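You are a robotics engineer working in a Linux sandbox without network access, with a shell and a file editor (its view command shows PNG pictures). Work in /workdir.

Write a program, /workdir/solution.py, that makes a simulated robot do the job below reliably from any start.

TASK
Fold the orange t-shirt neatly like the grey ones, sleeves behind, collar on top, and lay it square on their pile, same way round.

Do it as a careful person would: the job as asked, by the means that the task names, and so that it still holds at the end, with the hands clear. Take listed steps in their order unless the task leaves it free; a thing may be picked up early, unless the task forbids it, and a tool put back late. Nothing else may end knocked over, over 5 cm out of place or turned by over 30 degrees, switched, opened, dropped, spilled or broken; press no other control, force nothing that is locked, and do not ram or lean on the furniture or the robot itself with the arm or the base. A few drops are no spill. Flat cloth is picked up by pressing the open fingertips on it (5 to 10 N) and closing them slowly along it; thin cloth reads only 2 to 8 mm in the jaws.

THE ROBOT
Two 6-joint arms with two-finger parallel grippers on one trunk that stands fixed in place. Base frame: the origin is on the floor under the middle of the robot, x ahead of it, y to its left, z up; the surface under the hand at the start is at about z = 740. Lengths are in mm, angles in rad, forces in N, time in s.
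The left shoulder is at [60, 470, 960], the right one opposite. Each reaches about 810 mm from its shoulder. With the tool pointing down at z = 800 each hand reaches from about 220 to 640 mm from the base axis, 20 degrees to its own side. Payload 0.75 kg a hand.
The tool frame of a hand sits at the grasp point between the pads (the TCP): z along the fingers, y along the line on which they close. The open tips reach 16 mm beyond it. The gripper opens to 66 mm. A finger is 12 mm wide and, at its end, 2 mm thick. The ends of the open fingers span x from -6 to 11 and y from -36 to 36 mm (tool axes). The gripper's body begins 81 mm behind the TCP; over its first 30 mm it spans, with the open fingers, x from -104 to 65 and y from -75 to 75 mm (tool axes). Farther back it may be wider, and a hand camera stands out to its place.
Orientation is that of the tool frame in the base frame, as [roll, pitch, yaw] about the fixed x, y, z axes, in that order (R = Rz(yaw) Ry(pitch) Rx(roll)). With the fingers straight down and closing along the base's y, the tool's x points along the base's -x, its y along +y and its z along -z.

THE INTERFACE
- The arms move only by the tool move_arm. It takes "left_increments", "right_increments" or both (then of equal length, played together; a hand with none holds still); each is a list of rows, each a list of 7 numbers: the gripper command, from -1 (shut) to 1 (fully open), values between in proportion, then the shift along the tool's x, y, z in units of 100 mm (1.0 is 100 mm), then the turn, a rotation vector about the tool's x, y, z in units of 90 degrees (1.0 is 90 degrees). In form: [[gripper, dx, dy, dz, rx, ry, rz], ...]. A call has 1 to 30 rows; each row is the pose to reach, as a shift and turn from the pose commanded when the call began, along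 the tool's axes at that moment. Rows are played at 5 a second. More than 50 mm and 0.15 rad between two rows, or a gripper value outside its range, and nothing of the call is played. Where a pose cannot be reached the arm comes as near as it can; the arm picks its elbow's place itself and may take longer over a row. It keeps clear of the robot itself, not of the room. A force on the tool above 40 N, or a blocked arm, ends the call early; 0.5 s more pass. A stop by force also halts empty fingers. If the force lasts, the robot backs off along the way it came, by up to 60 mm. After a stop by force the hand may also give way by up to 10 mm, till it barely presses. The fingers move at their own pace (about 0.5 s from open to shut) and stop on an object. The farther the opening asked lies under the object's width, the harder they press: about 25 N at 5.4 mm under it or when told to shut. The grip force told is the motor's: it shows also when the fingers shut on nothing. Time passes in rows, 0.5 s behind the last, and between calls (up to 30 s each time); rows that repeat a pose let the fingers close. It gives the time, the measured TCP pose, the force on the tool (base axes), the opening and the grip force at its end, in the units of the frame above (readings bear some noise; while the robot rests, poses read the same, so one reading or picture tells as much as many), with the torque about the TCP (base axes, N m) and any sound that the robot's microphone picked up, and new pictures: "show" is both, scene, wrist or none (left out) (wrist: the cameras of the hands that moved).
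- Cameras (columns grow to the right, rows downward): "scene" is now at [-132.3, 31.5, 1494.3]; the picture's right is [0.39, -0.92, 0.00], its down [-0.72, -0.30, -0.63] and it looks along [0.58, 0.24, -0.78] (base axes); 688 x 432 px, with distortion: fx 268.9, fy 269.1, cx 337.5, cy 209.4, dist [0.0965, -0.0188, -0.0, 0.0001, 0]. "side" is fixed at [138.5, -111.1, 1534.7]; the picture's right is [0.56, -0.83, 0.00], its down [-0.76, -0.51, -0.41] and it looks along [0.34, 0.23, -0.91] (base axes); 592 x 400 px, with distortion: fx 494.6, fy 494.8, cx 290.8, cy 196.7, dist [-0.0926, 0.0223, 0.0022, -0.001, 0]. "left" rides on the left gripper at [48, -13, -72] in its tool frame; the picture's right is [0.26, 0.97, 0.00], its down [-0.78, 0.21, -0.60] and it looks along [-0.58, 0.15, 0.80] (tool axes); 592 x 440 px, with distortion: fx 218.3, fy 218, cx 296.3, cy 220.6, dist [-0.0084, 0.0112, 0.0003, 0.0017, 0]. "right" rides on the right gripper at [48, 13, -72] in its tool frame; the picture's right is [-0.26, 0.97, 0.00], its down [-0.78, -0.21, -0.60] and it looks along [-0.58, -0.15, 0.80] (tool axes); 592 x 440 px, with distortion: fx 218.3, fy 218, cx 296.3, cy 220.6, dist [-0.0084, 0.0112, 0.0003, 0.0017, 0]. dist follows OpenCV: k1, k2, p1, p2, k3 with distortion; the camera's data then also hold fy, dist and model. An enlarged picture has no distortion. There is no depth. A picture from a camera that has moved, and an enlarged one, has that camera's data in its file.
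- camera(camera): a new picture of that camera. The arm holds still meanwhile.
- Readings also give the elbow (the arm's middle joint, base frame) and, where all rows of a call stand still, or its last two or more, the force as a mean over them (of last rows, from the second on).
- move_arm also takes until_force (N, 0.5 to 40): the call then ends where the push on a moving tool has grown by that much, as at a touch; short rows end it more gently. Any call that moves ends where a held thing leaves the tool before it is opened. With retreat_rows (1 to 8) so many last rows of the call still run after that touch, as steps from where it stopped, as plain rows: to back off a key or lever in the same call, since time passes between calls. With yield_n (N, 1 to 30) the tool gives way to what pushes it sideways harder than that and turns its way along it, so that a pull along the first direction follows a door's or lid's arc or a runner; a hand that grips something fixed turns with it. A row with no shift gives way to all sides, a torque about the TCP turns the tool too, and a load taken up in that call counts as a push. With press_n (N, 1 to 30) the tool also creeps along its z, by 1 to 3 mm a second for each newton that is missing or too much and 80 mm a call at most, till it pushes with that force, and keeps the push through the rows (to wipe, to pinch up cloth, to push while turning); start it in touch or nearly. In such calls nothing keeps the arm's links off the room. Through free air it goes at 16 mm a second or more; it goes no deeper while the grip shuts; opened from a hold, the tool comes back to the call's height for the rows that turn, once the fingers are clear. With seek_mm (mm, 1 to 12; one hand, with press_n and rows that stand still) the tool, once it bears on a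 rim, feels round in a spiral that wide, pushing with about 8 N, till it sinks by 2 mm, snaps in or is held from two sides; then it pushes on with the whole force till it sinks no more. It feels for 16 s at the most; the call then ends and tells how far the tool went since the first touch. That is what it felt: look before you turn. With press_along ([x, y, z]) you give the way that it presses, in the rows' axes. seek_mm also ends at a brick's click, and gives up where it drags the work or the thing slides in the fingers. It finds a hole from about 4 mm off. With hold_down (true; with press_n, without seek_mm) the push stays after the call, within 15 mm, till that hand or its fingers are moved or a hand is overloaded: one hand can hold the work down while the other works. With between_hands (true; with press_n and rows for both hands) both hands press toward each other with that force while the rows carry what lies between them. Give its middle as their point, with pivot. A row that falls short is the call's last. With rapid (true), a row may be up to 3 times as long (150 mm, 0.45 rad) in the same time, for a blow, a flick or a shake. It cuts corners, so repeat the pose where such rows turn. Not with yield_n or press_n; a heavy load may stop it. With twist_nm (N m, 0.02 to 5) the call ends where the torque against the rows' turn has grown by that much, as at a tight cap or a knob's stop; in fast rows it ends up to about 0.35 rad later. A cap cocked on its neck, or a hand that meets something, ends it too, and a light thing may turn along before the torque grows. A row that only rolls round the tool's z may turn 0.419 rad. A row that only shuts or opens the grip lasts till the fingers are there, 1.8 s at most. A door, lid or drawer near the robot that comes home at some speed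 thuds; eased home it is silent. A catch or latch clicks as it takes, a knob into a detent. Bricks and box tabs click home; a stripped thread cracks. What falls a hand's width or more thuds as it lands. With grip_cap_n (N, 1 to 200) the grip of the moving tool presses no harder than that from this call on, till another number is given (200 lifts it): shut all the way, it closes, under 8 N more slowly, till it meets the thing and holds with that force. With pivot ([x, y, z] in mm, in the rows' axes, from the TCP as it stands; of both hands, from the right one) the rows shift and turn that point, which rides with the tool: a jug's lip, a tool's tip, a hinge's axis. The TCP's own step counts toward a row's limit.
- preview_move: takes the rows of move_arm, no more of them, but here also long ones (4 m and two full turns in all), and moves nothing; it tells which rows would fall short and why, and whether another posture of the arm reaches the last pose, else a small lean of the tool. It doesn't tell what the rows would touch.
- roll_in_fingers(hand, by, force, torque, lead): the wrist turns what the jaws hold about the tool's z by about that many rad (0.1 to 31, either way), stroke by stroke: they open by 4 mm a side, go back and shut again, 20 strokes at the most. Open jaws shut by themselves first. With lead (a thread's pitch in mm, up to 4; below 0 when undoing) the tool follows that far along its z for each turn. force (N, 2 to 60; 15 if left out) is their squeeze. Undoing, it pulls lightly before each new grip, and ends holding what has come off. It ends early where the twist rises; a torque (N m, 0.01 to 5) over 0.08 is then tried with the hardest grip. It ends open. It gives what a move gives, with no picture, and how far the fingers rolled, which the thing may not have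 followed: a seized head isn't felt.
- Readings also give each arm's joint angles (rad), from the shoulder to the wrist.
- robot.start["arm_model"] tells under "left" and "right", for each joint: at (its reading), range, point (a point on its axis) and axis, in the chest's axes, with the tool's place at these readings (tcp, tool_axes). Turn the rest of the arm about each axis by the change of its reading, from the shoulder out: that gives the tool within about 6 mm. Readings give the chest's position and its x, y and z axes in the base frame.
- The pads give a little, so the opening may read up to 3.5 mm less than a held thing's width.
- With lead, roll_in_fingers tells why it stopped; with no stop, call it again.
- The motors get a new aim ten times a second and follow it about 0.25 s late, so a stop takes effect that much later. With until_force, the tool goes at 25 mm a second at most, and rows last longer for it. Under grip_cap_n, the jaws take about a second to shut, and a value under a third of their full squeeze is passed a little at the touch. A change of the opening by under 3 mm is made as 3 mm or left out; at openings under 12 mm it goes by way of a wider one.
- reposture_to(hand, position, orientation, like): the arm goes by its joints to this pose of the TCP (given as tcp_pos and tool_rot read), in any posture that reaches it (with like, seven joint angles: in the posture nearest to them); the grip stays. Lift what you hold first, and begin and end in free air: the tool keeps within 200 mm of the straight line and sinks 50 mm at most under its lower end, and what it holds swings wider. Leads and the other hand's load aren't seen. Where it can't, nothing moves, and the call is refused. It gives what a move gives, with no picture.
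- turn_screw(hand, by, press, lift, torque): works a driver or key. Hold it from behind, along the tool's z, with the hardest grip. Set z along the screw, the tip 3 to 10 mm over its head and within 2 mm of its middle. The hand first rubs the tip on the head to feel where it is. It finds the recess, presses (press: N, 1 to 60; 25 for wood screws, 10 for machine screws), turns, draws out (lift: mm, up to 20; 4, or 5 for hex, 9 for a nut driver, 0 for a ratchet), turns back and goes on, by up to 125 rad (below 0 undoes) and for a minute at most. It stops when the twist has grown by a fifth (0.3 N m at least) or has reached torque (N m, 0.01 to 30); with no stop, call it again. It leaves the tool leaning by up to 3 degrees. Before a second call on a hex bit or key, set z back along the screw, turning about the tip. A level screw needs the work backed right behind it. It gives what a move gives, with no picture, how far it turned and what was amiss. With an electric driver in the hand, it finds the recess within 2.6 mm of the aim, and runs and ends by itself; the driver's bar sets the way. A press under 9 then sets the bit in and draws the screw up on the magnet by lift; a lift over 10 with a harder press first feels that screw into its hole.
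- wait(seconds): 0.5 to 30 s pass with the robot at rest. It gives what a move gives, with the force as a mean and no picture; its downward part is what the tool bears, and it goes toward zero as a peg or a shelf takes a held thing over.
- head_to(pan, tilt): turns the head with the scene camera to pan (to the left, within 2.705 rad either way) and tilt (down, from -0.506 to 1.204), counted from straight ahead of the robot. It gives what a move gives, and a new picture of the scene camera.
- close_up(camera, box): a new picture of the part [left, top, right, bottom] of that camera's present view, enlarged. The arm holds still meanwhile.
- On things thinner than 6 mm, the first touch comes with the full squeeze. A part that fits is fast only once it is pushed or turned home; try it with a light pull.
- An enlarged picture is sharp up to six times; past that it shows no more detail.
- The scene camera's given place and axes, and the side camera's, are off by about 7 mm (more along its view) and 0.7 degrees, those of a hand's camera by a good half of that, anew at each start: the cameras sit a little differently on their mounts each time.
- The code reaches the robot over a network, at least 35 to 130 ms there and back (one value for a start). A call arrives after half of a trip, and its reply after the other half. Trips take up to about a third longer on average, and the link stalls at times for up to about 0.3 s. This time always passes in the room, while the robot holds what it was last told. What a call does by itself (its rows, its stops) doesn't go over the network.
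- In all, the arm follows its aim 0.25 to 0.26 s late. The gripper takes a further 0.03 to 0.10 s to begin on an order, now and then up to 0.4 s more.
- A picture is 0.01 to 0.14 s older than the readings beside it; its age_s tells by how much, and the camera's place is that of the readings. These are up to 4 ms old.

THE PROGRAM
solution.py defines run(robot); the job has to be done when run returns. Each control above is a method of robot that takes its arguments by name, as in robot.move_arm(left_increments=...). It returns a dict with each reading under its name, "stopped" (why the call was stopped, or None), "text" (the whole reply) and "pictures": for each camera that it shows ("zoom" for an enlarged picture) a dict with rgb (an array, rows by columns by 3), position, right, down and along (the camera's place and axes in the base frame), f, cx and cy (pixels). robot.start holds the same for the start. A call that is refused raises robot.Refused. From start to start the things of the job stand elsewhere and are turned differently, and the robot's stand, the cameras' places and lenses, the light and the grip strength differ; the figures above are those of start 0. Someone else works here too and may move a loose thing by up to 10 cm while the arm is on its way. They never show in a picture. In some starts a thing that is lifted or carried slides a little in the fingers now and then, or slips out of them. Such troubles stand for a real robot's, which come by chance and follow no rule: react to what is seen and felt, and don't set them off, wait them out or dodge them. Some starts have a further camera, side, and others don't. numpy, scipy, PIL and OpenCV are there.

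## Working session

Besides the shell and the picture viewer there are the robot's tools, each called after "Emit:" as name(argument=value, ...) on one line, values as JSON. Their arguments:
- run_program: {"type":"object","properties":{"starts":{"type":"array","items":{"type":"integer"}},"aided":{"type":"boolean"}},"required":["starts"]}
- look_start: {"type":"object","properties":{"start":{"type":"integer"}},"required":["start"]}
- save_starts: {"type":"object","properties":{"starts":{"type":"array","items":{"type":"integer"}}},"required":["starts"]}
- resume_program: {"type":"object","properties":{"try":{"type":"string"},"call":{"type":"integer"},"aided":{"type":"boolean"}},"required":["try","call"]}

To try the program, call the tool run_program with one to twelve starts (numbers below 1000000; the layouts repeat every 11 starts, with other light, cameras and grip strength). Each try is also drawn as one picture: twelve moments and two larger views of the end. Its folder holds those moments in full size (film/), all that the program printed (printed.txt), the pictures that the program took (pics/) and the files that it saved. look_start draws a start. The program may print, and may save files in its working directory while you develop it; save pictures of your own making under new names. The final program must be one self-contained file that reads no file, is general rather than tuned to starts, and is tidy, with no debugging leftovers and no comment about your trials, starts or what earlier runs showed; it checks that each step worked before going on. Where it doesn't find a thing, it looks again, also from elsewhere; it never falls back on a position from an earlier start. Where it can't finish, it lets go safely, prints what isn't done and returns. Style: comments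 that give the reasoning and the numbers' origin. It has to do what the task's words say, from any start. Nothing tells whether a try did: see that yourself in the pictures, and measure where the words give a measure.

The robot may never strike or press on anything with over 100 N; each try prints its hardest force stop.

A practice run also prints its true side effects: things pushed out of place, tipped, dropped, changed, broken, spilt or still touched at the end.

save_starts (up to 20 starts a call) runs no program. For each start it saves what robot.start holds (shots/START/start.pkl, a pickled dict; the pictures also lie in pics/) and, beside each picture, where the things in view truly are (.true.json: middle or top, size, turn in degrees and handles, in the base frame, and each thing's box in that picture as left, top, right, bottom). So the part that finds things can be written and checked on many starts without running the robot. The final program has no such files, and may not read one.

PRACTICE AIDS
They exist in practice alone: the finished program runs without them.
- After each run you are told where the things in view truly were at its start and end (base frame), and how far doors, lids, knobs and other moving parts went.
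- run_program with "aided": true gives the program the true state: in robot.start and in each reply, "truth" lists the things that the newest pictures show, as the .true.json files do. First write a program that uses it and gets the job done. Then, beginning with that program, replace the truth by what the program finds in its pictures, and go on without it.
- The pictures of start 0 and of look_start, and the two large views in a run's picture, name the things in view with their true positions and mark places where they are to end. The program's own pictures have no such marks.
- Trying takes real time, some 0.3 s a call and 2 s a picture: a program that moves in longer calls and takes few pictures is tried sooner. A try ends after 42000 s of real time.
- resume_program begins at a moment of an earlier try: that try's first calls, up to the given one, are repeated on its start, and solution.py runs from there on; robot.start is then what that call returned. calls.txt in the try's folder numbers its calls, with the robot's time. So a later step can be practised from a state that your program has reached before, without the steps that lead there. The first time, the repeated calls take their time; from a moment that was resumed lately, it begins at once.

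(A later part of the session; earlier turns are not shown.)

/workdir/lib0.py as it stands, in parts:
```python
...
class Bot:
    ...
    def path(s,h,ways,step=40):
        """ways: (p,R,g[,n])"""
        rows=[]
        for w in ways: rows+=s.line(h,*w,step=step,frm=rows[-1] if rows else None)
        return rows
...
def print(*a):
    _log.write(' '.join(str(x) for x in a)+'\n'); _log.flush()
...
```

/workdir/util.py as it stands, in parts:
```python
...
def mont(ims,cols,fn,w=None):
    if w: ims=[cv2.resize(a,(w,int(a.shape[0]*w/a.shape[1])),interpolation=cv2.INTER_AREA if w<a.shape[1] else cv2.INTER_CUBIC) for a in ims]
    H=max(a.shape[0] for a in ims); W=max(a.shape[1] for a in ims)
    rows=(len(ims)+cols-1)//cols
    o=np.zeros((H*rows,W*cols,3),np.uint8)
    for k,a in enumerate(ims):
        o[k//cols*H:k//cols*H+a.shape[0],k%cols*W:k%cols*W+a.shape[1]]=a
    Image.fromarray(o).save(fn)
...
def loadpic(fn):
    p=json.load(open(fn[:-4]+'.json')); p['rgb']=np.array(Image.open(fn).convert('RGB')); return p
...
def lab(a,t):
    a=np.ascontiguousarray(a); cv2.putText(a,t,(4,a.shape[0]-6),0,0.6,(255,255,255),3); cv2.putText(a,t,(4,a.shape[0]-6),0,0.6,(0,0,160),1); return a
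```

View /workdir/runs/055_start288/film.png

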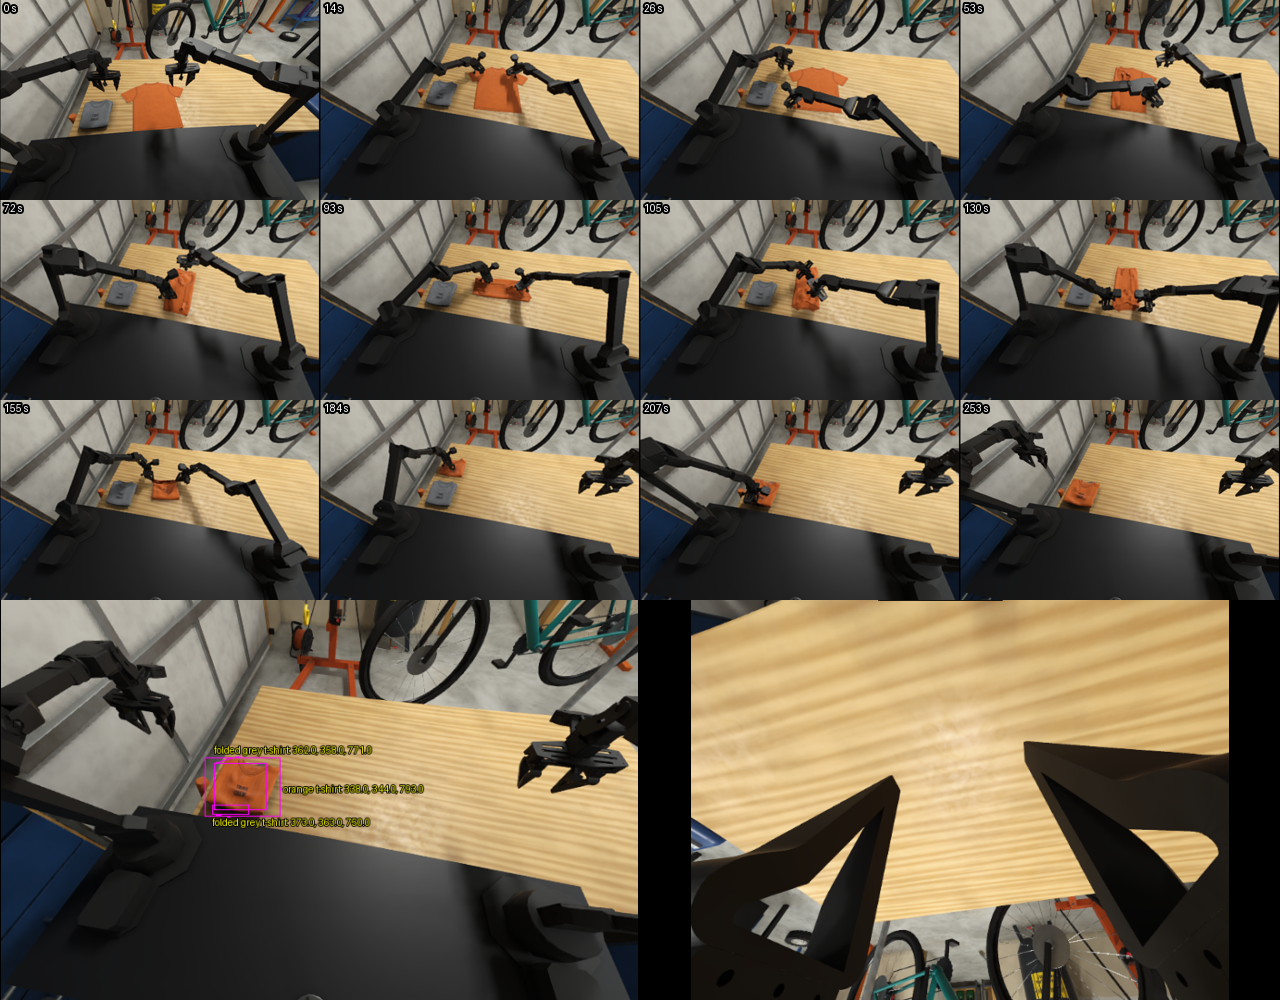

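View /workdir/runs/055_start289/film.png

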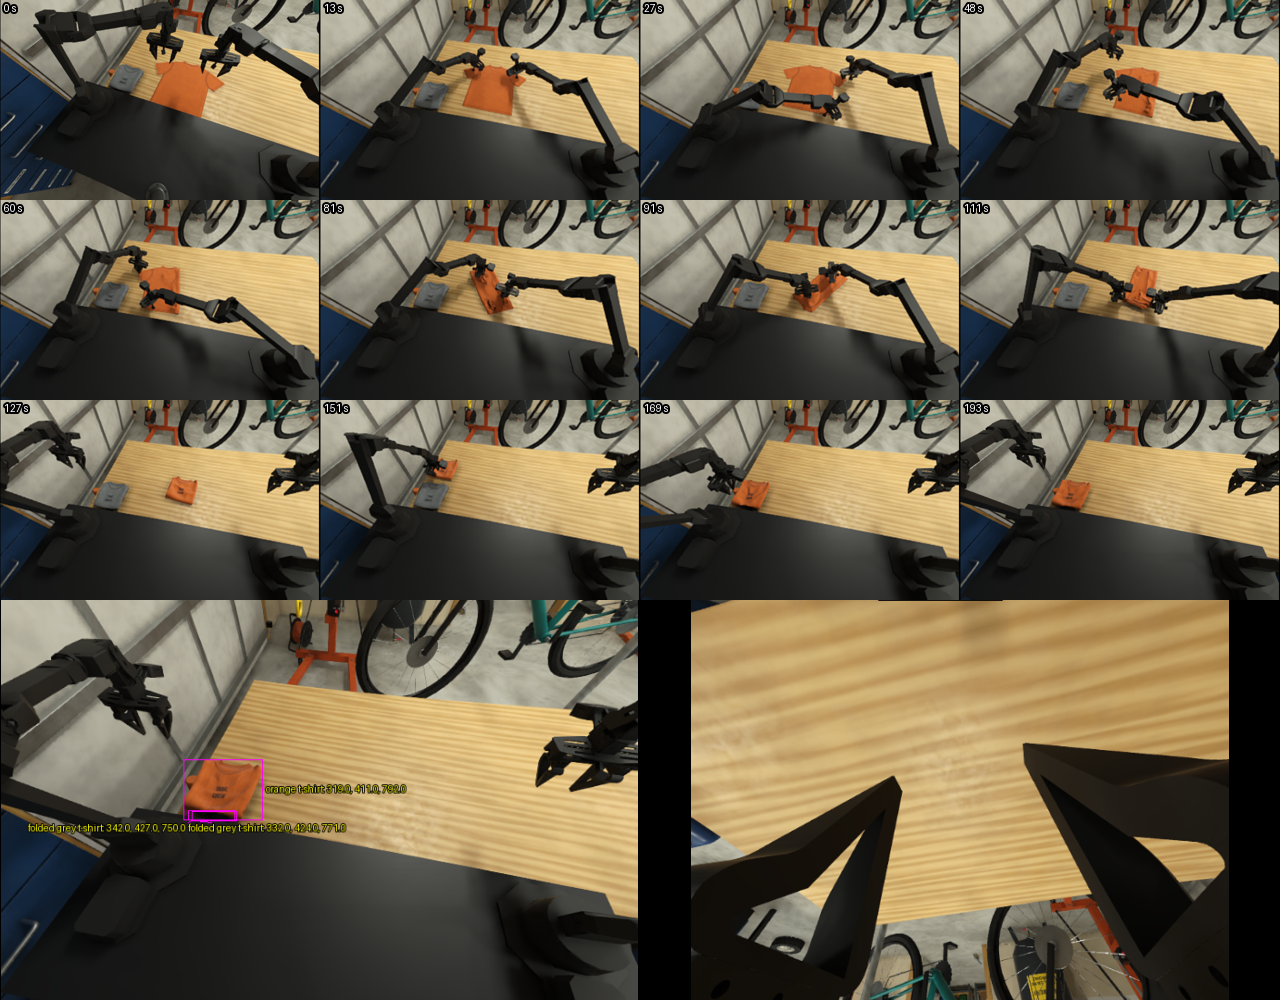

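View /workdir/runs/055_start292/film.png

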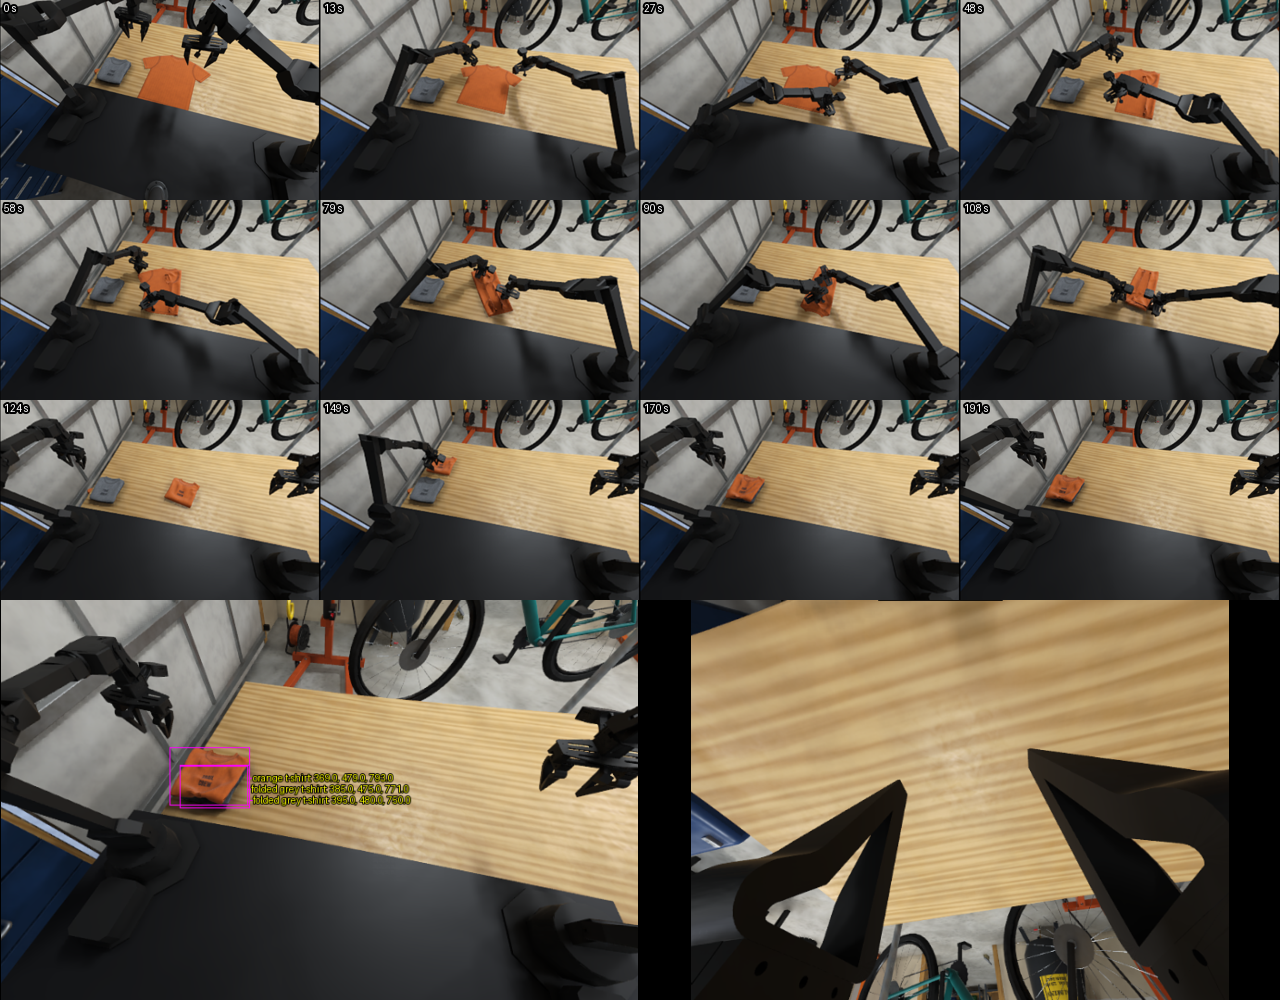

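```bash
cd /workdir; for d in runs/055_start*; do echo "$d: $(cat $d/printed.txt)"; done; wc -l solution.py; grep -n -i -E "DBG|open\(|imwrite|\.save|truth|pickle|trial|earlier run|start [0-9]" solution.py
```

```text
runs/055_start284: Done. The folded shirt lies on the pile: 217 x 186 mm, turned by -0 degrees, within 11 mm of the edges of the pile, 3 mm sticking out.
runs/055_start285: Done. The folded shirt lies on the pile: 216 x 205 mm, turned by -3 degrees, within 19 mm of the edges of the pile, 4 mm sticking out.
runs/055_start286: Done. The folded shirt lies on the pile: 224 x 200 mm, turned by 1 degrees, within 11 mm of the edges of the pile, 6 mm sticking out.
runs/055_start287: Done. The folded shirt lies on the pile: 224 x 200 mm, turned by 3 degrees, within 13 mm of the edges of the pile, 4 mm sticking out.
runs/055_start288: While trying to fold the collar end over: stopped in row 4 (left hand): the force on the tool passed its limit at 47 N (the readings are from after the stop); the commanded pose is now the measured one.
Done. The folded shirt lies on the pile: 224 x 201 mm, turned by -2 degrees, within 25 mm of the edges of the pile, 2 mm sticking out.
runs/055_start289: Done. The folded shirt lies on the pile: 219 x 202 mm, turned by -1 degrees, within 22 mm of the edges of the pile, 5 mm sticking out.
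runs/055_start290: Done. The folded shirt lies on the pile: 227 x 198 mm, turned by -4 degrees, within 14 mm of the edges of the pile, 6 mm sticking out.
runs/055_start291: Done. The folded shirt lies on the pile: 221 x 191 mm, turned by 2 degrees, within 17 mm of the edges of the pile, 6 mm sticking out.
runs/055_start292: Done. The folded shirt lies on the pile: 226 x 195 mm, turned by 4 degrees, within 12 mm of the edges of the pile, 14 mm sticking out.
runs/055_start293: Done. The folded shirt lies on the pile: 217 x 186 mm, turned by -1 degrees, within 13 mm of the edges of the pile, 7 mm sticking out.
runs/055_start294: Done. The folded shirt lies on the pile: 219 x 193 mm, turned by 0 degrees, within 10 mm of the edges of the pile, 4 mm sticking out.
runs/055_start295: Done. The folded shirt lies on the pile: 222 x 185 mm, turned by 3 degrees, within 16 mm of the edges of the pile, 3 mm sticking out.
1207 solution.py
```

```bash
cd /workdir; ls runs/055_start288/pics | grep png | tr '\n' ' '; echo; cat util.py; grep -n "collar end over" solution.py
```

```text
000_left.png 000_right.png 000_scene.png 000_side.png 001_scene.png 003_zoom.png 004_zoom.png 007_zoom.png 014_zoom.png 015_zoom.png 018_left.png 019_right.png 022_zoom.png 023_left.png 024_right.png 027_left.png 028_right.png 036_zoom.png 037_zoom.png 040_left.png 041_right.png 043_zoom.png 044_left.png 045_right.png 050_left.png 051_right.png 059_zoom.png 060_zoom.png 063_zoom.png 084_zoom.png 085_zoom.png 088_zoom.png 089_left.png 090_right.png 094_left.png 095_right.png 101_zoom.png 104_zoom.png 105_left.png 106_right.png 111_left.png 112_right.png 120_left.png 125_zoom.png 133_zoom.png 134_zoom.png 136_zoom.png 145_zoom.png 147_zoom.png 149_zoom.png 150_left.png 154_left.png 157_zoom.png 162_zoom.png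 174_zoom.png 
import pickle, json, numpy as np, cv2
from PIL import Image
def load(i): return pickle.load(open(f'/workdir/shots/{i}/start.pkl','rb'))
def truth(i): return json.load(open(f'/workdir/shots/{i}/pics/000_scene.true.json'))['things']
def mont(ims,cols,fn,w=None):
    if w: ims=[cv2.resize(a,(w,int(a.shape[0]*w/a.shape[1])),interpolation=cv2.INTER_AREA if w<a.shape[1] else cv2.INTER_CUBIC) for a in ims]
    H=max(a.shape[0] for a in ims); W=max(a.shape[1] for a in ims)
    rows=(len(ims)+cols-1)//cols
    o=np.zeros((H*rows,W*cols,3),np.uint8)
    for k,a in enumerate(ims):
        o[k//cols*H:k//cols*H+a.shape[0],k%cols*W:k%cols*W+a.shape[1]]=a
    Image.fromarray(o).save(fn)
def project(p,P):
    P=np.asarray(P,float); d=P-np.asarray(p['position'])
    z=d@np.asarray(p['along']); x=d@np.asarray(p['right'])/z; y=d@np.asarray(p['down'])/z
    if p.get('dist') is not None:
        k1,k2,p1,p2,k3=p['dist']; r2=x*x+y*y; k=1+k1*r2+k2*r2*r2+k3*r2**3
        x,y=x*k+2*p1*x*y+p2*(r2+2*x*x), y*k+p1*(r2+2*y*y)+2*p2*x*y
    return np.stack([p['f']*x+p['cx'],p.get('fy',p['f'])*y+p['cy']],-1),z
def topdown(p,z=742,x0=100,x1=800,y0=-400,y1=650,s=1.0,grid=True):
    xs=np.arange(x1,x0,-1/s); ys=np.arange(y1,y0,-1/s)
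    X,Y=np.meshgrid(xs,ys,indexing='ij')
    uv,d=project(p,np.stack([X,Y,np.full_like(X,z)],-1))
    uv[d<=0]=-10
    o=cv2.remap(p['rgb'],uv[...,0].astype(np.float32),uv[...,1].astype(np.float32),cv2.INTER_CUBIC)
    if grid:
        for x in range(int(np.ceil(x0/100))*100,int(x1),100):
            r=int((x1-x)*s); o[min(r,o.shape[0]-1),::4]=(0,255,255); cv2.putText(o,str(x),(2,r-2),0,0.4,(0,0,255),1)
        for y in range(int(np.ceil(y0/100))*100,int(y1),100):
            c=int((y1-y)*s); o[::4,min(c,o.shape[1]-1)]=(0,255,255); cv2.putText(o,str(y),(c+2,12),0,0.4,(0,0,255),1)
    return o
def loadpic(fn):
    p=json.load(open(fn[:-4]+'.json')); p['rgb']=np.array(Image.open(fn).convert('RGB')); return p
import glob
def pics(run,cam): return sorted(glob.glob(f'/workdir/runs/{run}/pics/*_{cam}.png'))
def lab(a,t):
    a=np.ascontiguousarray(a); cv2.putText(a,t,(4,a.shape[0]-6),0,0.6,(255,255,255),3); cv2.putText(a,t,(4,a.shape[0]-6),0,0.6,(0,0,160),1); return a
740:        self.until('fold the collar end over', self.is_halved, self.fold_over)
```

```bash
cd /workdir; sed -n 1,420p solution.py
```

```text
"""Fold the orange t-shirt like the grey ones and lay it on their pile.

The shirt lies on its front with the collar away from the robot. The plan:

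1. Slide it away from the robot until both hands can take its hem.
2. Fold each side in, sleeve and all, which leaves a strip as wide as the grey shirts.
3. Turn the strip round on the table, so that the collar is the near end.
4. Lift the collar end and lay it over onto the hem. Now the front is up, the sleeves are
   behind it and the collar points away from the robot, as on the pile.
5. Slide this packet behind the pile, in line with it.
6. Draw it onto the pile by the middle of its fold; only the left hand reaches there.
7. Smooth out the creases that a single grip leaves.

Each step is checked in a picture of the head camera and repeated if it has not worked.
Lengths are in mm, forces in N, angles in degrees. A heading counts from the base's x toward its y.
"""
import re
from collections import namedtuple

import cv2
import numpy as np
from scipy.ndimage import gaussian_filter1d
from scipy.spatial import cKDTree
from scipy.spatial.transform import Rotation as Rot

# The robot, from its description.
SIDE = {'left': 1, 'right': -1}
SHOULDER = {'left': np.array([60., 470, 960]), 'right': np.array([60., -470, 960])}
TIP = np.array([2.5, 0, 16.])  # the middle of the fingertips, in the tool's frame
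WIDE_OPEN = 66
DOWN = Rot.from_euler('xyz', [np.pi, 0, np.pi])
TABLE = 741.  # the top and one layer of cloth; every touch is then trimmed by force
# From the arm model: the wrist lies 216 behind the fingertips, and the stretched arm holds it
# a little over 590 from the shoulder.
HAND_LENGTH, WRIST_REACH = 216., 590

# The garments, measured in the cameras' views of the table. The pattern is half the open shirt's
# outline as (from the hem, from the middle line): hem corner, armpit, cuff, shoulder, collar.
PILE_LENGTH, PILE_WIDTH, PILE_HEIGHT = 229., 189., 42.
HALF_PATTERN = [(0, 166.5), (259, 166.5), (245, 203), (337, 260), (346, 253), (409, 138),
                (438, 66), (451, 54), (438, 30), (433, 0)]
HEM_CORNER, CUFF_CORNER, SHIRT_LENGTH = (0, 166.5), (342, 257), 451.

# The task's measures of a neat fold.
SIZE_TOLERANCE, OVERHANG_TOLERANCE = 25, 15


class GiveUp(Exception):
    """The job cannot be finished."""


class Interrupted(Exception):
    """A step went wrong, but may be begun anew after a fresh look."""


# ------------------------------------------------------------------------------------ geometry

def unit(heading):
    return np.array([np.cos(np.radians(heading)), np.sin(np.radians(heading)), 0.])


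def heading_of(vector):
    return np.degrees(np.arctan2(vector[1], vector[0]))


def up(z):
    return np.array([0., 0., z])


def flat(vector):
    return np.array([vector[0], vector[1], 0.])


class Frame:
    """Axes on the table: u along the heading, v to its left, z up from the top."""

    def __init__(self, origin, heading):
        self.origin, self.heading = np.array([origin[0], origin[1], TABLE]), heading
        self.u, self.v = unit(heading), unit(heading + 90)

    def __call__(self, u, v, z=0.):
        return self.origin + self.u * u + self.v * v + up(z)

    def local(self, points):
        d = np.asarray(points)[..., :2] - self.origin[:2]
        return np.stack([d @ self.u[:2], d @ self.v[:2]], -1)


def spin(degrees):
    return Rot.from_euler('z', degrees, degrees=True)


def tilted(turn, degrees, toward):
    """The same hand, with its fingertips leaning toward a heading."""
    return Rot.from_rotvec(unit(toward - 90) * np.radians(degrees)) * turn


def pointing(yaw, tilt=0., toward=0.):
    """A hand that points down and closes across the heading yaw."""
    return tilted(spin(yaw) * DOWN, tilt, toward)


def blend(a, b, share):
    return Rot.from_rotvec((b * a.inv()).as_rotvec() * np.clip(share, 0, 1)) * a


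def bearing(hand, point):
    return heading_of(flat(point) - flat(SHOULDER[hand]))


def in_reach(hand, points, turn, toward=None, spare=4):
    """Lean the hand just enough for its wrist to stay within reach at all the points.

    The middle of the table is too far from both shoulders for a hand that points straight down.
    """
    points = np.atleast_2d(points)
    toward = bearing(hand, points[-1]) if toward is None else toward
    for degrees in range(62):
        leaning = tilted(turn, degrees, toward)
        wrists = points - leaning.apply([0, 0, HAND_LENGTH])
        if np.linalg.norm(wrists - SHOULDER[hand], axis=1).max() <= WRIST_REACH - spare:
            break
    return leaning


def lowest(turn, opening):
    """How far the lowest corner of the fingertips (17 wide) lies under their middle."""
    return max(-turn.apply([x, y, 0])[2] for x in (-8.5, 8.5) for y in (-opening / 2, opening / 2))


# -------------------------------------------------------------------------------------- seeing

AREA = (60, 900, -520, 740)  # x from, x to, y from, y to: all of the table that a hand can reach
HEAD_POSES = ((0.2, 0.95), (0.45, 0.9), (0., 1.05))  # pan, tilt; the first shows shirt and pile
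Box = namedtuple('Box', 'frame length width')


def project(pic, points):
    d = np.asarray(points, float) - np.asarray(pic['position'])
    depth = np.maximum(d @ np.asarray(pic['along']), 1e-3)
    x, y = (np.clip(d @ np.asarray(pic[axis]) / depth, -2, 2) for axis in ('right', 'down'))
    if pic.get('dist') is not None:
        k1, k2, p1, p2, k3 = pic['dist']
        r2 = x * x + y * y
        k = 1 + k1 * r2 + k2 * r2 ** 2 + k3 * r2 ** 3
        x, y = (x * k + 2 * p1 * x * y + p2 * (r2 + 2 * x * x),
                y * k + p1 * (r2 + 2 * y * y) + 2 * p2 * x * y)
    return np.stack([pic['f'] * x + pic['cx'], pic.get('fy', pic['f']) * y + pic['cy']], -1)


def top_view(pic, height, area=AREA):
    """The picture as a map of the plane at this height over the table: [x, y], 1 mm a cell."""
    x, y = np.meshgrid(np.arange(*area[:2]), np.arange(*area[2:]), indexing='ij')
    at = project(pic, np.stack([x, y, np.full(x.shape, TABLE + height)], -1)).astype(np.float32)
    view = cv2.remap(np.asarray(pic['rgb'], np.float32), at[..., 0], at[..., 1], cv2.INTER_LINEAR)
    return cv2.GaussianBlur(view, (0, 0), 1.0)


def square(n):
    return np.ones((n, n), np.uint8)


def redness(view):
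    """About 0.5 on the shirt and under 0.2 on the wood, in light and in shade alike."""
    return (view[..., 0] - view[..., 1]) / np.maximum(view[..., 0], 10)


def is_grey(view):
    """What has hardly half the warmth of the table's middle, whatever the camera's colour cast."""
    warmth = (view[..., 0] - view[..., 2]) / np.maximum(view[..., 0], 10)
    middle = warmth[340:740, 300:700]
    warm = middle[middle > 0.2]
    return warmth < (0.55 * np.percentile(warm, 20) if len(warm) else 0.2)


def pattern_points():
    """The open shirt's outline as points 1 mm apart, and their normals."""
    corners = np.array(HALF_PATTERN + [(u, -v) for u, v in HALF_PATTERN[-2::-1]], float)
    points, normals = [], []
    for a, b in zip(corners, np.roll(corners, -1, 0)):
        length = np.linalg.norm(b - a)
        n = int(length)
        points.append(a + (b - a) * (np.arange(n)[:, None] + 0.5) / n)
        normals.append(np.tile([(b - a)[1] / length, -(b - a)[0] / length], (n, 1)))
    return np.vstack(points), np.vstack(normals)


PATTERN, NORMALS = pattern_points()
PATTERN_TREE = cKDTree(PATTERN)


def fit_pattern(outline, frame, side=0, with_scale=False):
    """Lay the pattern on an outline, or on one side of it, starting from a guessed frame.

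    Far points count less and less, so a hidden or crumpled stretch does not pull the fit.
    Gives the frame (at the hem's middle), the scale and the share of points within 6 mm.
    """
    scale = 1.
    for step in range(50):
        at = frame.local(outline) / scale
        at = at[at[:, 1] * side > -60]
        if not len(at):
            return frame, scale, 0.
        gap, nearest = PATTERN_TREE.query(at)
        n = NORMALS[nearest]
        weight = 1 / (1 + (gap / max(3, 40 * 0.85 ** step)) ** 2)
        columns = [n[:, 0], n[:, 1], at[:, 0] * n[:, 1] - at[:, 1] * n[:, 0]]
        if with_scale and step > 15:
            columns.append((at * n).sum(1))
        change = np.linalg.lstsq(np.stack(columns, 1) * weight[:, None],
                                 ((at - PATTERN[nearest]) * n).sum(1) * weight, rcond=None)[0]
        frame = Frame(frame(*change[:2]), frame.heading + np.degrees(change[2]))
        scale *= 1 + change[3:].sum()
    return frame, scale, (gap < 6).mean()


def spans(points, axis, stations):
    """From where to where an outline reaches along one axis, at stations on the other."""
    cuts = [points[abs(points[:, 1 - axis] - station) < 3, axis] for station in stations]
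    return np.array([(cut.min(), cut.max()) for cut in cuts if len(cut)]).reshape(-1, 2)


def fit_box(outline, heading):
    """The rectangle of a folded shirt, within 45 degrees of a heading.

    Straight edges pile up in a few bins only when seen from the right angle; round corners and
    the collar never do. The sides are medians, so that a bump does not move them.
    """
    def sharpness(angle):
        at = Frame((0, 0), angle).local(outline)
        counts = [np.bincount((along - along.min()).astype(int)).astype(float) for along in at.T]
        return sum((gaussian_filter1d(np.pad(count, 12), 3) ** 2).sum() for count in counts)

    frame = Frame(outline.mean(0), max(heading + np.arange(-45, 45, 0.5), key=sharpness))
    at = frame.local(outline)
    near, far = np.percentile(at[:, 0], [3, 97])
    right, left = np.median(spans(at, 1, np.linspace(near, far, 20)[2:-4]), axis=0)
    middle = frame((near + far) / 2, (left + right) / 2)
    return Box(Frame(middle, frame.heading), far - near, left - right)


def fit_pile(pic):
    """The frame at the middle of the top grey shirt, or None.

    The pile's near and left edges merge with the grey robot and floor, so it is found by its far
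    right corner: a grey patch of its size with 30 mm of wood beyond these two edges.
    """
    grey = is_grey(top_view(pic, PILE_HEIGHT / 2 - 1)).astype(np.float32) * 2 - 1
    length, width, rim = int(PILE_LENGTH), int(PILE_WIDTH), 30
    template = np.full((length + rim, width + rim), -3., np.float32)
    template[:length, rim:] = 1
    score = cv2.matchTemplate(grey, template, cv2.TM_CCORR) / np.abs(template).sum()
    i, j = np.unravel_index(np.argmax(score), score.shape)
    far, right = i + length, j + rim
    if score[i, j] < 0.72 or far + 35 > grey.shape[0] or right < 35:
        return None
    # Seen from the head, the far edge is that of the top shirt and the right edge the pile's foot.
    ys, xs = np.arange(right + 25, right + 165), np.arange(far - 170, far - 45)
    far_edge = far - 55 + is_grey(top_view(pic, PILE_HEIGHT - 6))[far - 55:far + 35, ys].sum(0)
    right_edge = right + 40 - is_grey(top_view(pic, 6))[xs, right - 35:right + 40].sum(1)
    corner = np.array(AREA[::2])
    heading = -np.degrees(np.polyfit(ys, far_edge, 1)[0])
    frame = Frame(corner + [far_edge.mean(), ys.mean()], heading)
    across = frame.local(corner + [xs.mean(), right_edge.mean()])[1]
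    # The collar's hollow puts the far edge 13 inside the shirt's length, and the foot stands out
    # to the right, which leaves 79 from there to the middle.
    return Frame(frame(13 - PILE_LENGTH / 2, across + 79), heading)


class Eyes:
    """Finds the shirt with the head camera, and tells how far a hand is off with its own camera."""

    def __init__(self, robot):
        self.robot = robot
        self.along = np.zeros(3)  # the head camera's error along its view, from the shirt's size
        self.aside = np.zeros(3)  # its error across, from what the hand cameras see
        self.sightings = []
        self.orange = 0.36  # the redness that parts shirt from wood, until both are measured
        self.turn_head(*HEAD_POSES[0])

    def turn_head(self, pan, tilt):
        self.whole = self.robot.head_to(pan=pan, tilt=tilt)['pictures']['scene']

    def picture(self):
        """The working area, enlarged: the whole view has only a pixel for every 3 mm of it."""
        at = project(self.whole, [(x, y, TABLE) for x in (170, 800) for y in (-380, 620)])
        low = np.maximum(at.min(0), 0)
        high = np.minimum(at.max(0), self.whole['rgb'].shape[1::-1])
        reply = self.robot.close_up(camera='scene', box=[int(a) for a in (*low, *high)])
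        return reply['pictures']['zoom']

    def corrected(self, pic):
        return dict(pic, position=np.array(pic['position']) + self.along + self.aside)

    def adjust(self):
        """What all sightings of the hands have in common is the head camera's own error."""
        if self.sightings:
            self.aside = np.median(self.sightings, axis=0)

    def search(self, name, find):
        """What find() makes of a new picture. While that is None, look from other head poses."""
        for pose in (None, *HEAD_POSES[1:], HEAD_POSES[0]):
            if pose:
                self.turn_head(*pose)
            found = find(self.picture())
            if found is not None:
                return found
        raise GiveUp(f'{name} is not to be seen')

    def is_orange(self, view):
        orange = (redness(view) > self.orange) & (view[..., 0] > 35)  # black has no hue
        return cv2.morphologyEx(orange.astype(np.uint8), cv2.MORPH_OPEN, square(3))

    def learn_colours(self):
        """Put the threshold about midway between this light's shirt and the wood around it."""
        red = redness(self.view)
        around = (cv2.dilate(self.mask, square(121)) > self.mask) & ~is_grey(self.view)
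        shirt, table = np.median(red[self.mask > 0]), np.median(red[around])
        self.orange = table + 0.56 * (shirt - table)

    def find(self, pic, height):
        """The outline of the largest orange thing, taken to lie at this height, or None."""
        view = top_view(self.corrected(pic), height)
        orange = self.is_orange(view)
        contours = cv2.findContours(orange, cv2.RETR_EXTERNAL, cv2.CHAIN_APPROX_NONE)[0]
        contour = max(contours, key=cv2.contourArea, default=None)
        # Even folded, or half hidden by the hands, the shirt covers a quarter of the pile's area.
        if contour is None or cv2.contourArea(contour) < PILE_LENGTH * PILE_WIDTH / 4:
            return None
        self.pic, self.height, self.view = pic, height, view
        self.mask = cv2.drawContours(np.zeros_like(orange), [contour], -1, 1, -1)
        self.outline = contour[:, 0, ::-1] + np.array(AREA[::2], float)
        return self.outline

    def is_wood(self, view):
        return ~is_grey(view) & (self.is_orange(view) == 0)

    def free_edges(self):
        """The points of the outline that border on wood, not on a hand in front of the shirt."""
        wood = self.is_wood(self.view)
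        wood &= self.view[..., 0] > 0.4 * np.median(self.view[wood][:, 0])
        i, j = (self.outline - AREA[::2]).astype(int).T
        return self.outline[cv2.blur(wood.astype(np.float32), (21, 21))[i, j] > 0.35]

    def change(self, pile):
        """The area in mm2 by which shirt and pile have been moved since the last look.

        The dark arms are in the picture now, and dimly mirror both wood and shirt. So only bright
        places count: wood where shirt or pile was, and orange where wood was.
        """
        def well_inside(mask):
            return cv2.erode(mask.astype(np.uint8), square(13)) > 0

        view = top_view(self.corrected(self.picture()), self.height)
        was_wood, was_covered = self.is_wood(self.view), self.mask.copy()
        if pile:
            corners = [pile(u, v)[:2] - AREA[::2]
                       for u, v in ((90, 80), (90, -80), (-90, -80), (-90, 80))]
            cv2.fillConvexPoly(was_covered, np.int32(corners)[:, ::-1].copy(), 1)
        changed = self.is_wood(view) & well_inside(was_covered)
        changed |= (self.is_orange(view) > 0) & well_inside(was_wood)
        changed &= view[..., 0] > 0.55 * np.median(self.view[was_wood][:, 0])
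        return int(cv2.morphologyEx(changed.astype(np.uint8), cv2.MORPH_OPEN, square(5)).sum())

    def astray(self, tip, box):
        """How far left of its reading the head camera sees a fingertip above the folded shirt.

        Against the plain band of cloth between the fold and the print, 50 wide, the dark finger
        slants down to the right. So its rightmost point there is a corner of its tip.
        """
        pic = self.corrected(self.picture())
        view, cloth = top_view(pic, self.height), np.median(self.view[self.mask > 0][:, 0])
        finger = (self.is_orange(view) == 0) & (view[..., 0] < 0.45 * cloth)
        finger = cv2.morphologyEx(finger * cv2.erode(self.mask, square(5)), cv2.MORPH_OPEN,
                                  square(3))
        hidden = np.argwhere(finger) + AREA[::2]
        hidden = hidden[box.frame.local(hidden)[:, 0] < 50 - box.length / 2]
        # Follow the lines of sight from the cloth back up to the height of the tip.
        camera = pic['position']
        share = (camera[2] - tip[2]) / (camera[2] - TABLE - self.height)
        left = (camera[:2] + (hidden - camera[:2]) * share - tip[:2]) @ box.frame.v[:2]
        left = np.sort(left[left > -25])
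        # The fourth point is safe from specks, but lies about 3 inside the blurred tip. Camera and
        # arm together are not more than 15 off.
        return np.clip(left[3] - 3, -15, 15) if len(left) > 20 else 0

    def hand_picture(self, hand):
        return self.robot.camera(camera=hand)['pictures'][hand]

    def offset(self, pic, point, height, otherwise):
        """How far a hand's picture shows the cloth around a point from where the head put it.

        Hand and hand camera share the arm's error, so aiming at point + offset cancels it.
        """
        radius, reach = 60, 32  # the patch that is compared, and the largest error looked for
        x, y = np.round(point[:2]).astype(int)
        view = top_view(pic, height, (x - radius, x + radius, y - radius, y + radius))
        red, green, blue = view.transpose(2, 0, 1)
        # The hand shades this patch, so go by hue, and leave out the dark, colourless fingers.
        hue = (green - blue) / np.maximum(red - blue, 8)
        usable = (red > 0.42 * np.percentile(red, 92)) & (red - blue > 0.15 * red)
        usable = cv2.erode(usable.astype(np.uint8), square(3)) > 0
        if usable.sum() < 1500:
            return otherwise
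        cloth, wood = np.percentile(hue[usable], [6, 94])
        if wood - cloth < 0.15:  # they differ by about 0.36, so there is no edge in view
            return otherwise
        seen = np.where(hue < cloth + 0.45 * min(wood - cloth, 0.36), 1, -1) * usable
        i, j, n = x - AREA[0], y - AREA[2], radius + reach
        expected = np.pad(self.mask, n)[i:i + 2 * n, j:j + 2 * n].astype(np.float32) * 2 - 1
        score = cv2.matchTemplate(expected, seen.astype(np.float32), cv2.TM_CCORR)
        # Along a straight edge all shifts fit alike; a small cost on distance picks the least.
        steps = np.arange(-reach, reach + 1)
        a, b = np.unravel_index(np.argmax(score - 6 * np.hypot(steps[:, None], steps)), score.shape)
        if score[a, b] < 0.7 * usable.sum():
            return otherwise
        return np.array([-steps[a], -steps[b], 0.])


# -------------------------------------------------------------------------------------- moving
```

```bash
cd /workdir; cat > /tmp/a.py <<'E'
import sys; sys.path.insert(0,'/workdir')
from util import *
n=['088_zoom','089_left','090_right','094_left','095_right','101_zoom','104_zoom','111_left','120_left']
ims=[]
for k in n:
    p=loadpic(f'/workdir/runs/055_start288/pics/{k}.png'); print(k,np.round(p['position'],1),np.round(p['along'],2))
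    ims.append(lab(cv2.resize(p['rgb'],(500,370)),k))
mont(ims,3,'/workdir/v.png')
E
python3 /tmp/a.py; sed -n 420,1207p solution.py | grep -n "def " 
```

```text
088_zoom [-131.    15.5 1489.9] [ 0.57  0.12 -0.81]
089_left [271.8 182.9 835.7] [ 0.3  -0.86 -0.42]
090_right [ 309.8 -136.9  831.8] [ 0.09  0.9  -0.42]
094_left [268.2 192.3 801. ] [ 0.29 -0.86 -0.41]
095_right [ 316.4 -137.2  801.2] [ 0.08  0.91 -0.42]
101_zoom [-131.    15.5 1489.9] [ 0.57  0.12 -0.81]
104_zoom [-131.    15.5 1489.9] [ 0.57  0.12 -0.81]
111_left [255.8 191.  801.2] [ 0.3  -0.86 -0.42]
120_left [262.9 182.2 801.5] [ 0.3  -0.85 -0.43]
16:    def __init__(self, robot):
20:    def measured(self, hand):
24:    def at(self, hand):
27:    def push(self, hand):
30:    def holds(self, hand, least=0.4):
33:    def rows(self, ways, step):
52:    def move(self, ways, step=ROW_LENGTH):
61:    def play(self, rows):
86:    def rise(self, hands):
92:    def park(self):
98:    def trim(self, hands, force, rounds=4):
108:    def press(self, points, force):
113:    def release(self, sweeps, opening=22):
130:    def let_go(self):
149:    def __init__(self, arms, eyes):
153:    def hover(self, spots, thick, check=True):
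163:    def touch(self, offsets, turns, thick, force):
180:    def press_on(self, spots, force, thick=0):
184:    def look_down_on(self, spots):
191:    def level(self, hand, spot, offset, high_pic, high):
204:    def press_by_sight(self, spots, force, thick, check, only):
212:        def sight(hand, height):
216:        def miss(hand):
244:    def pinch(self, grips, force=8, thick=0, only=None, ease=0):
292:    def carry(self, ways, step, or_back=False):
307:    def __init__(self, robot):
314:    def do(self):
326:    def until(self, aim, is_done, act, tries=3):
338:    def look(self, height):
346:    def find_shirt(self):
349:        def open_shirt(pic):
368:    def lies_ready(self):
375:    def hem_distance(self):
378:    def slide(self):
400:    def side_is_folded(self, side):
413:    def corner(self, near, out):
419:    def fold_side(self, side):
478:    def is_turned(self):
485:    def turn_strip(self):
498:        def lying(share):
504:        def pose(hand, share):
530:    def is_halved(self):
540:    def fold_over(self):
560:        def hand_turn(hand, tilt):
573:        def both(*stations):
597:        def skirt_in_view(pic):
624:    def is_behind_pile(self):
627:        def pile_beside_shirt(pic):
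638:    def shift(self):
662:    def is_on_pile(self):
668:    def put_on_pile(self):
678:    def collar_end(self):
684:    def draw_onto(self, level):
701:        def way(along, height, tilt, aside=0):
734:    def smooth(self):
757:    def inspect(self):
778:def run(robot):
```

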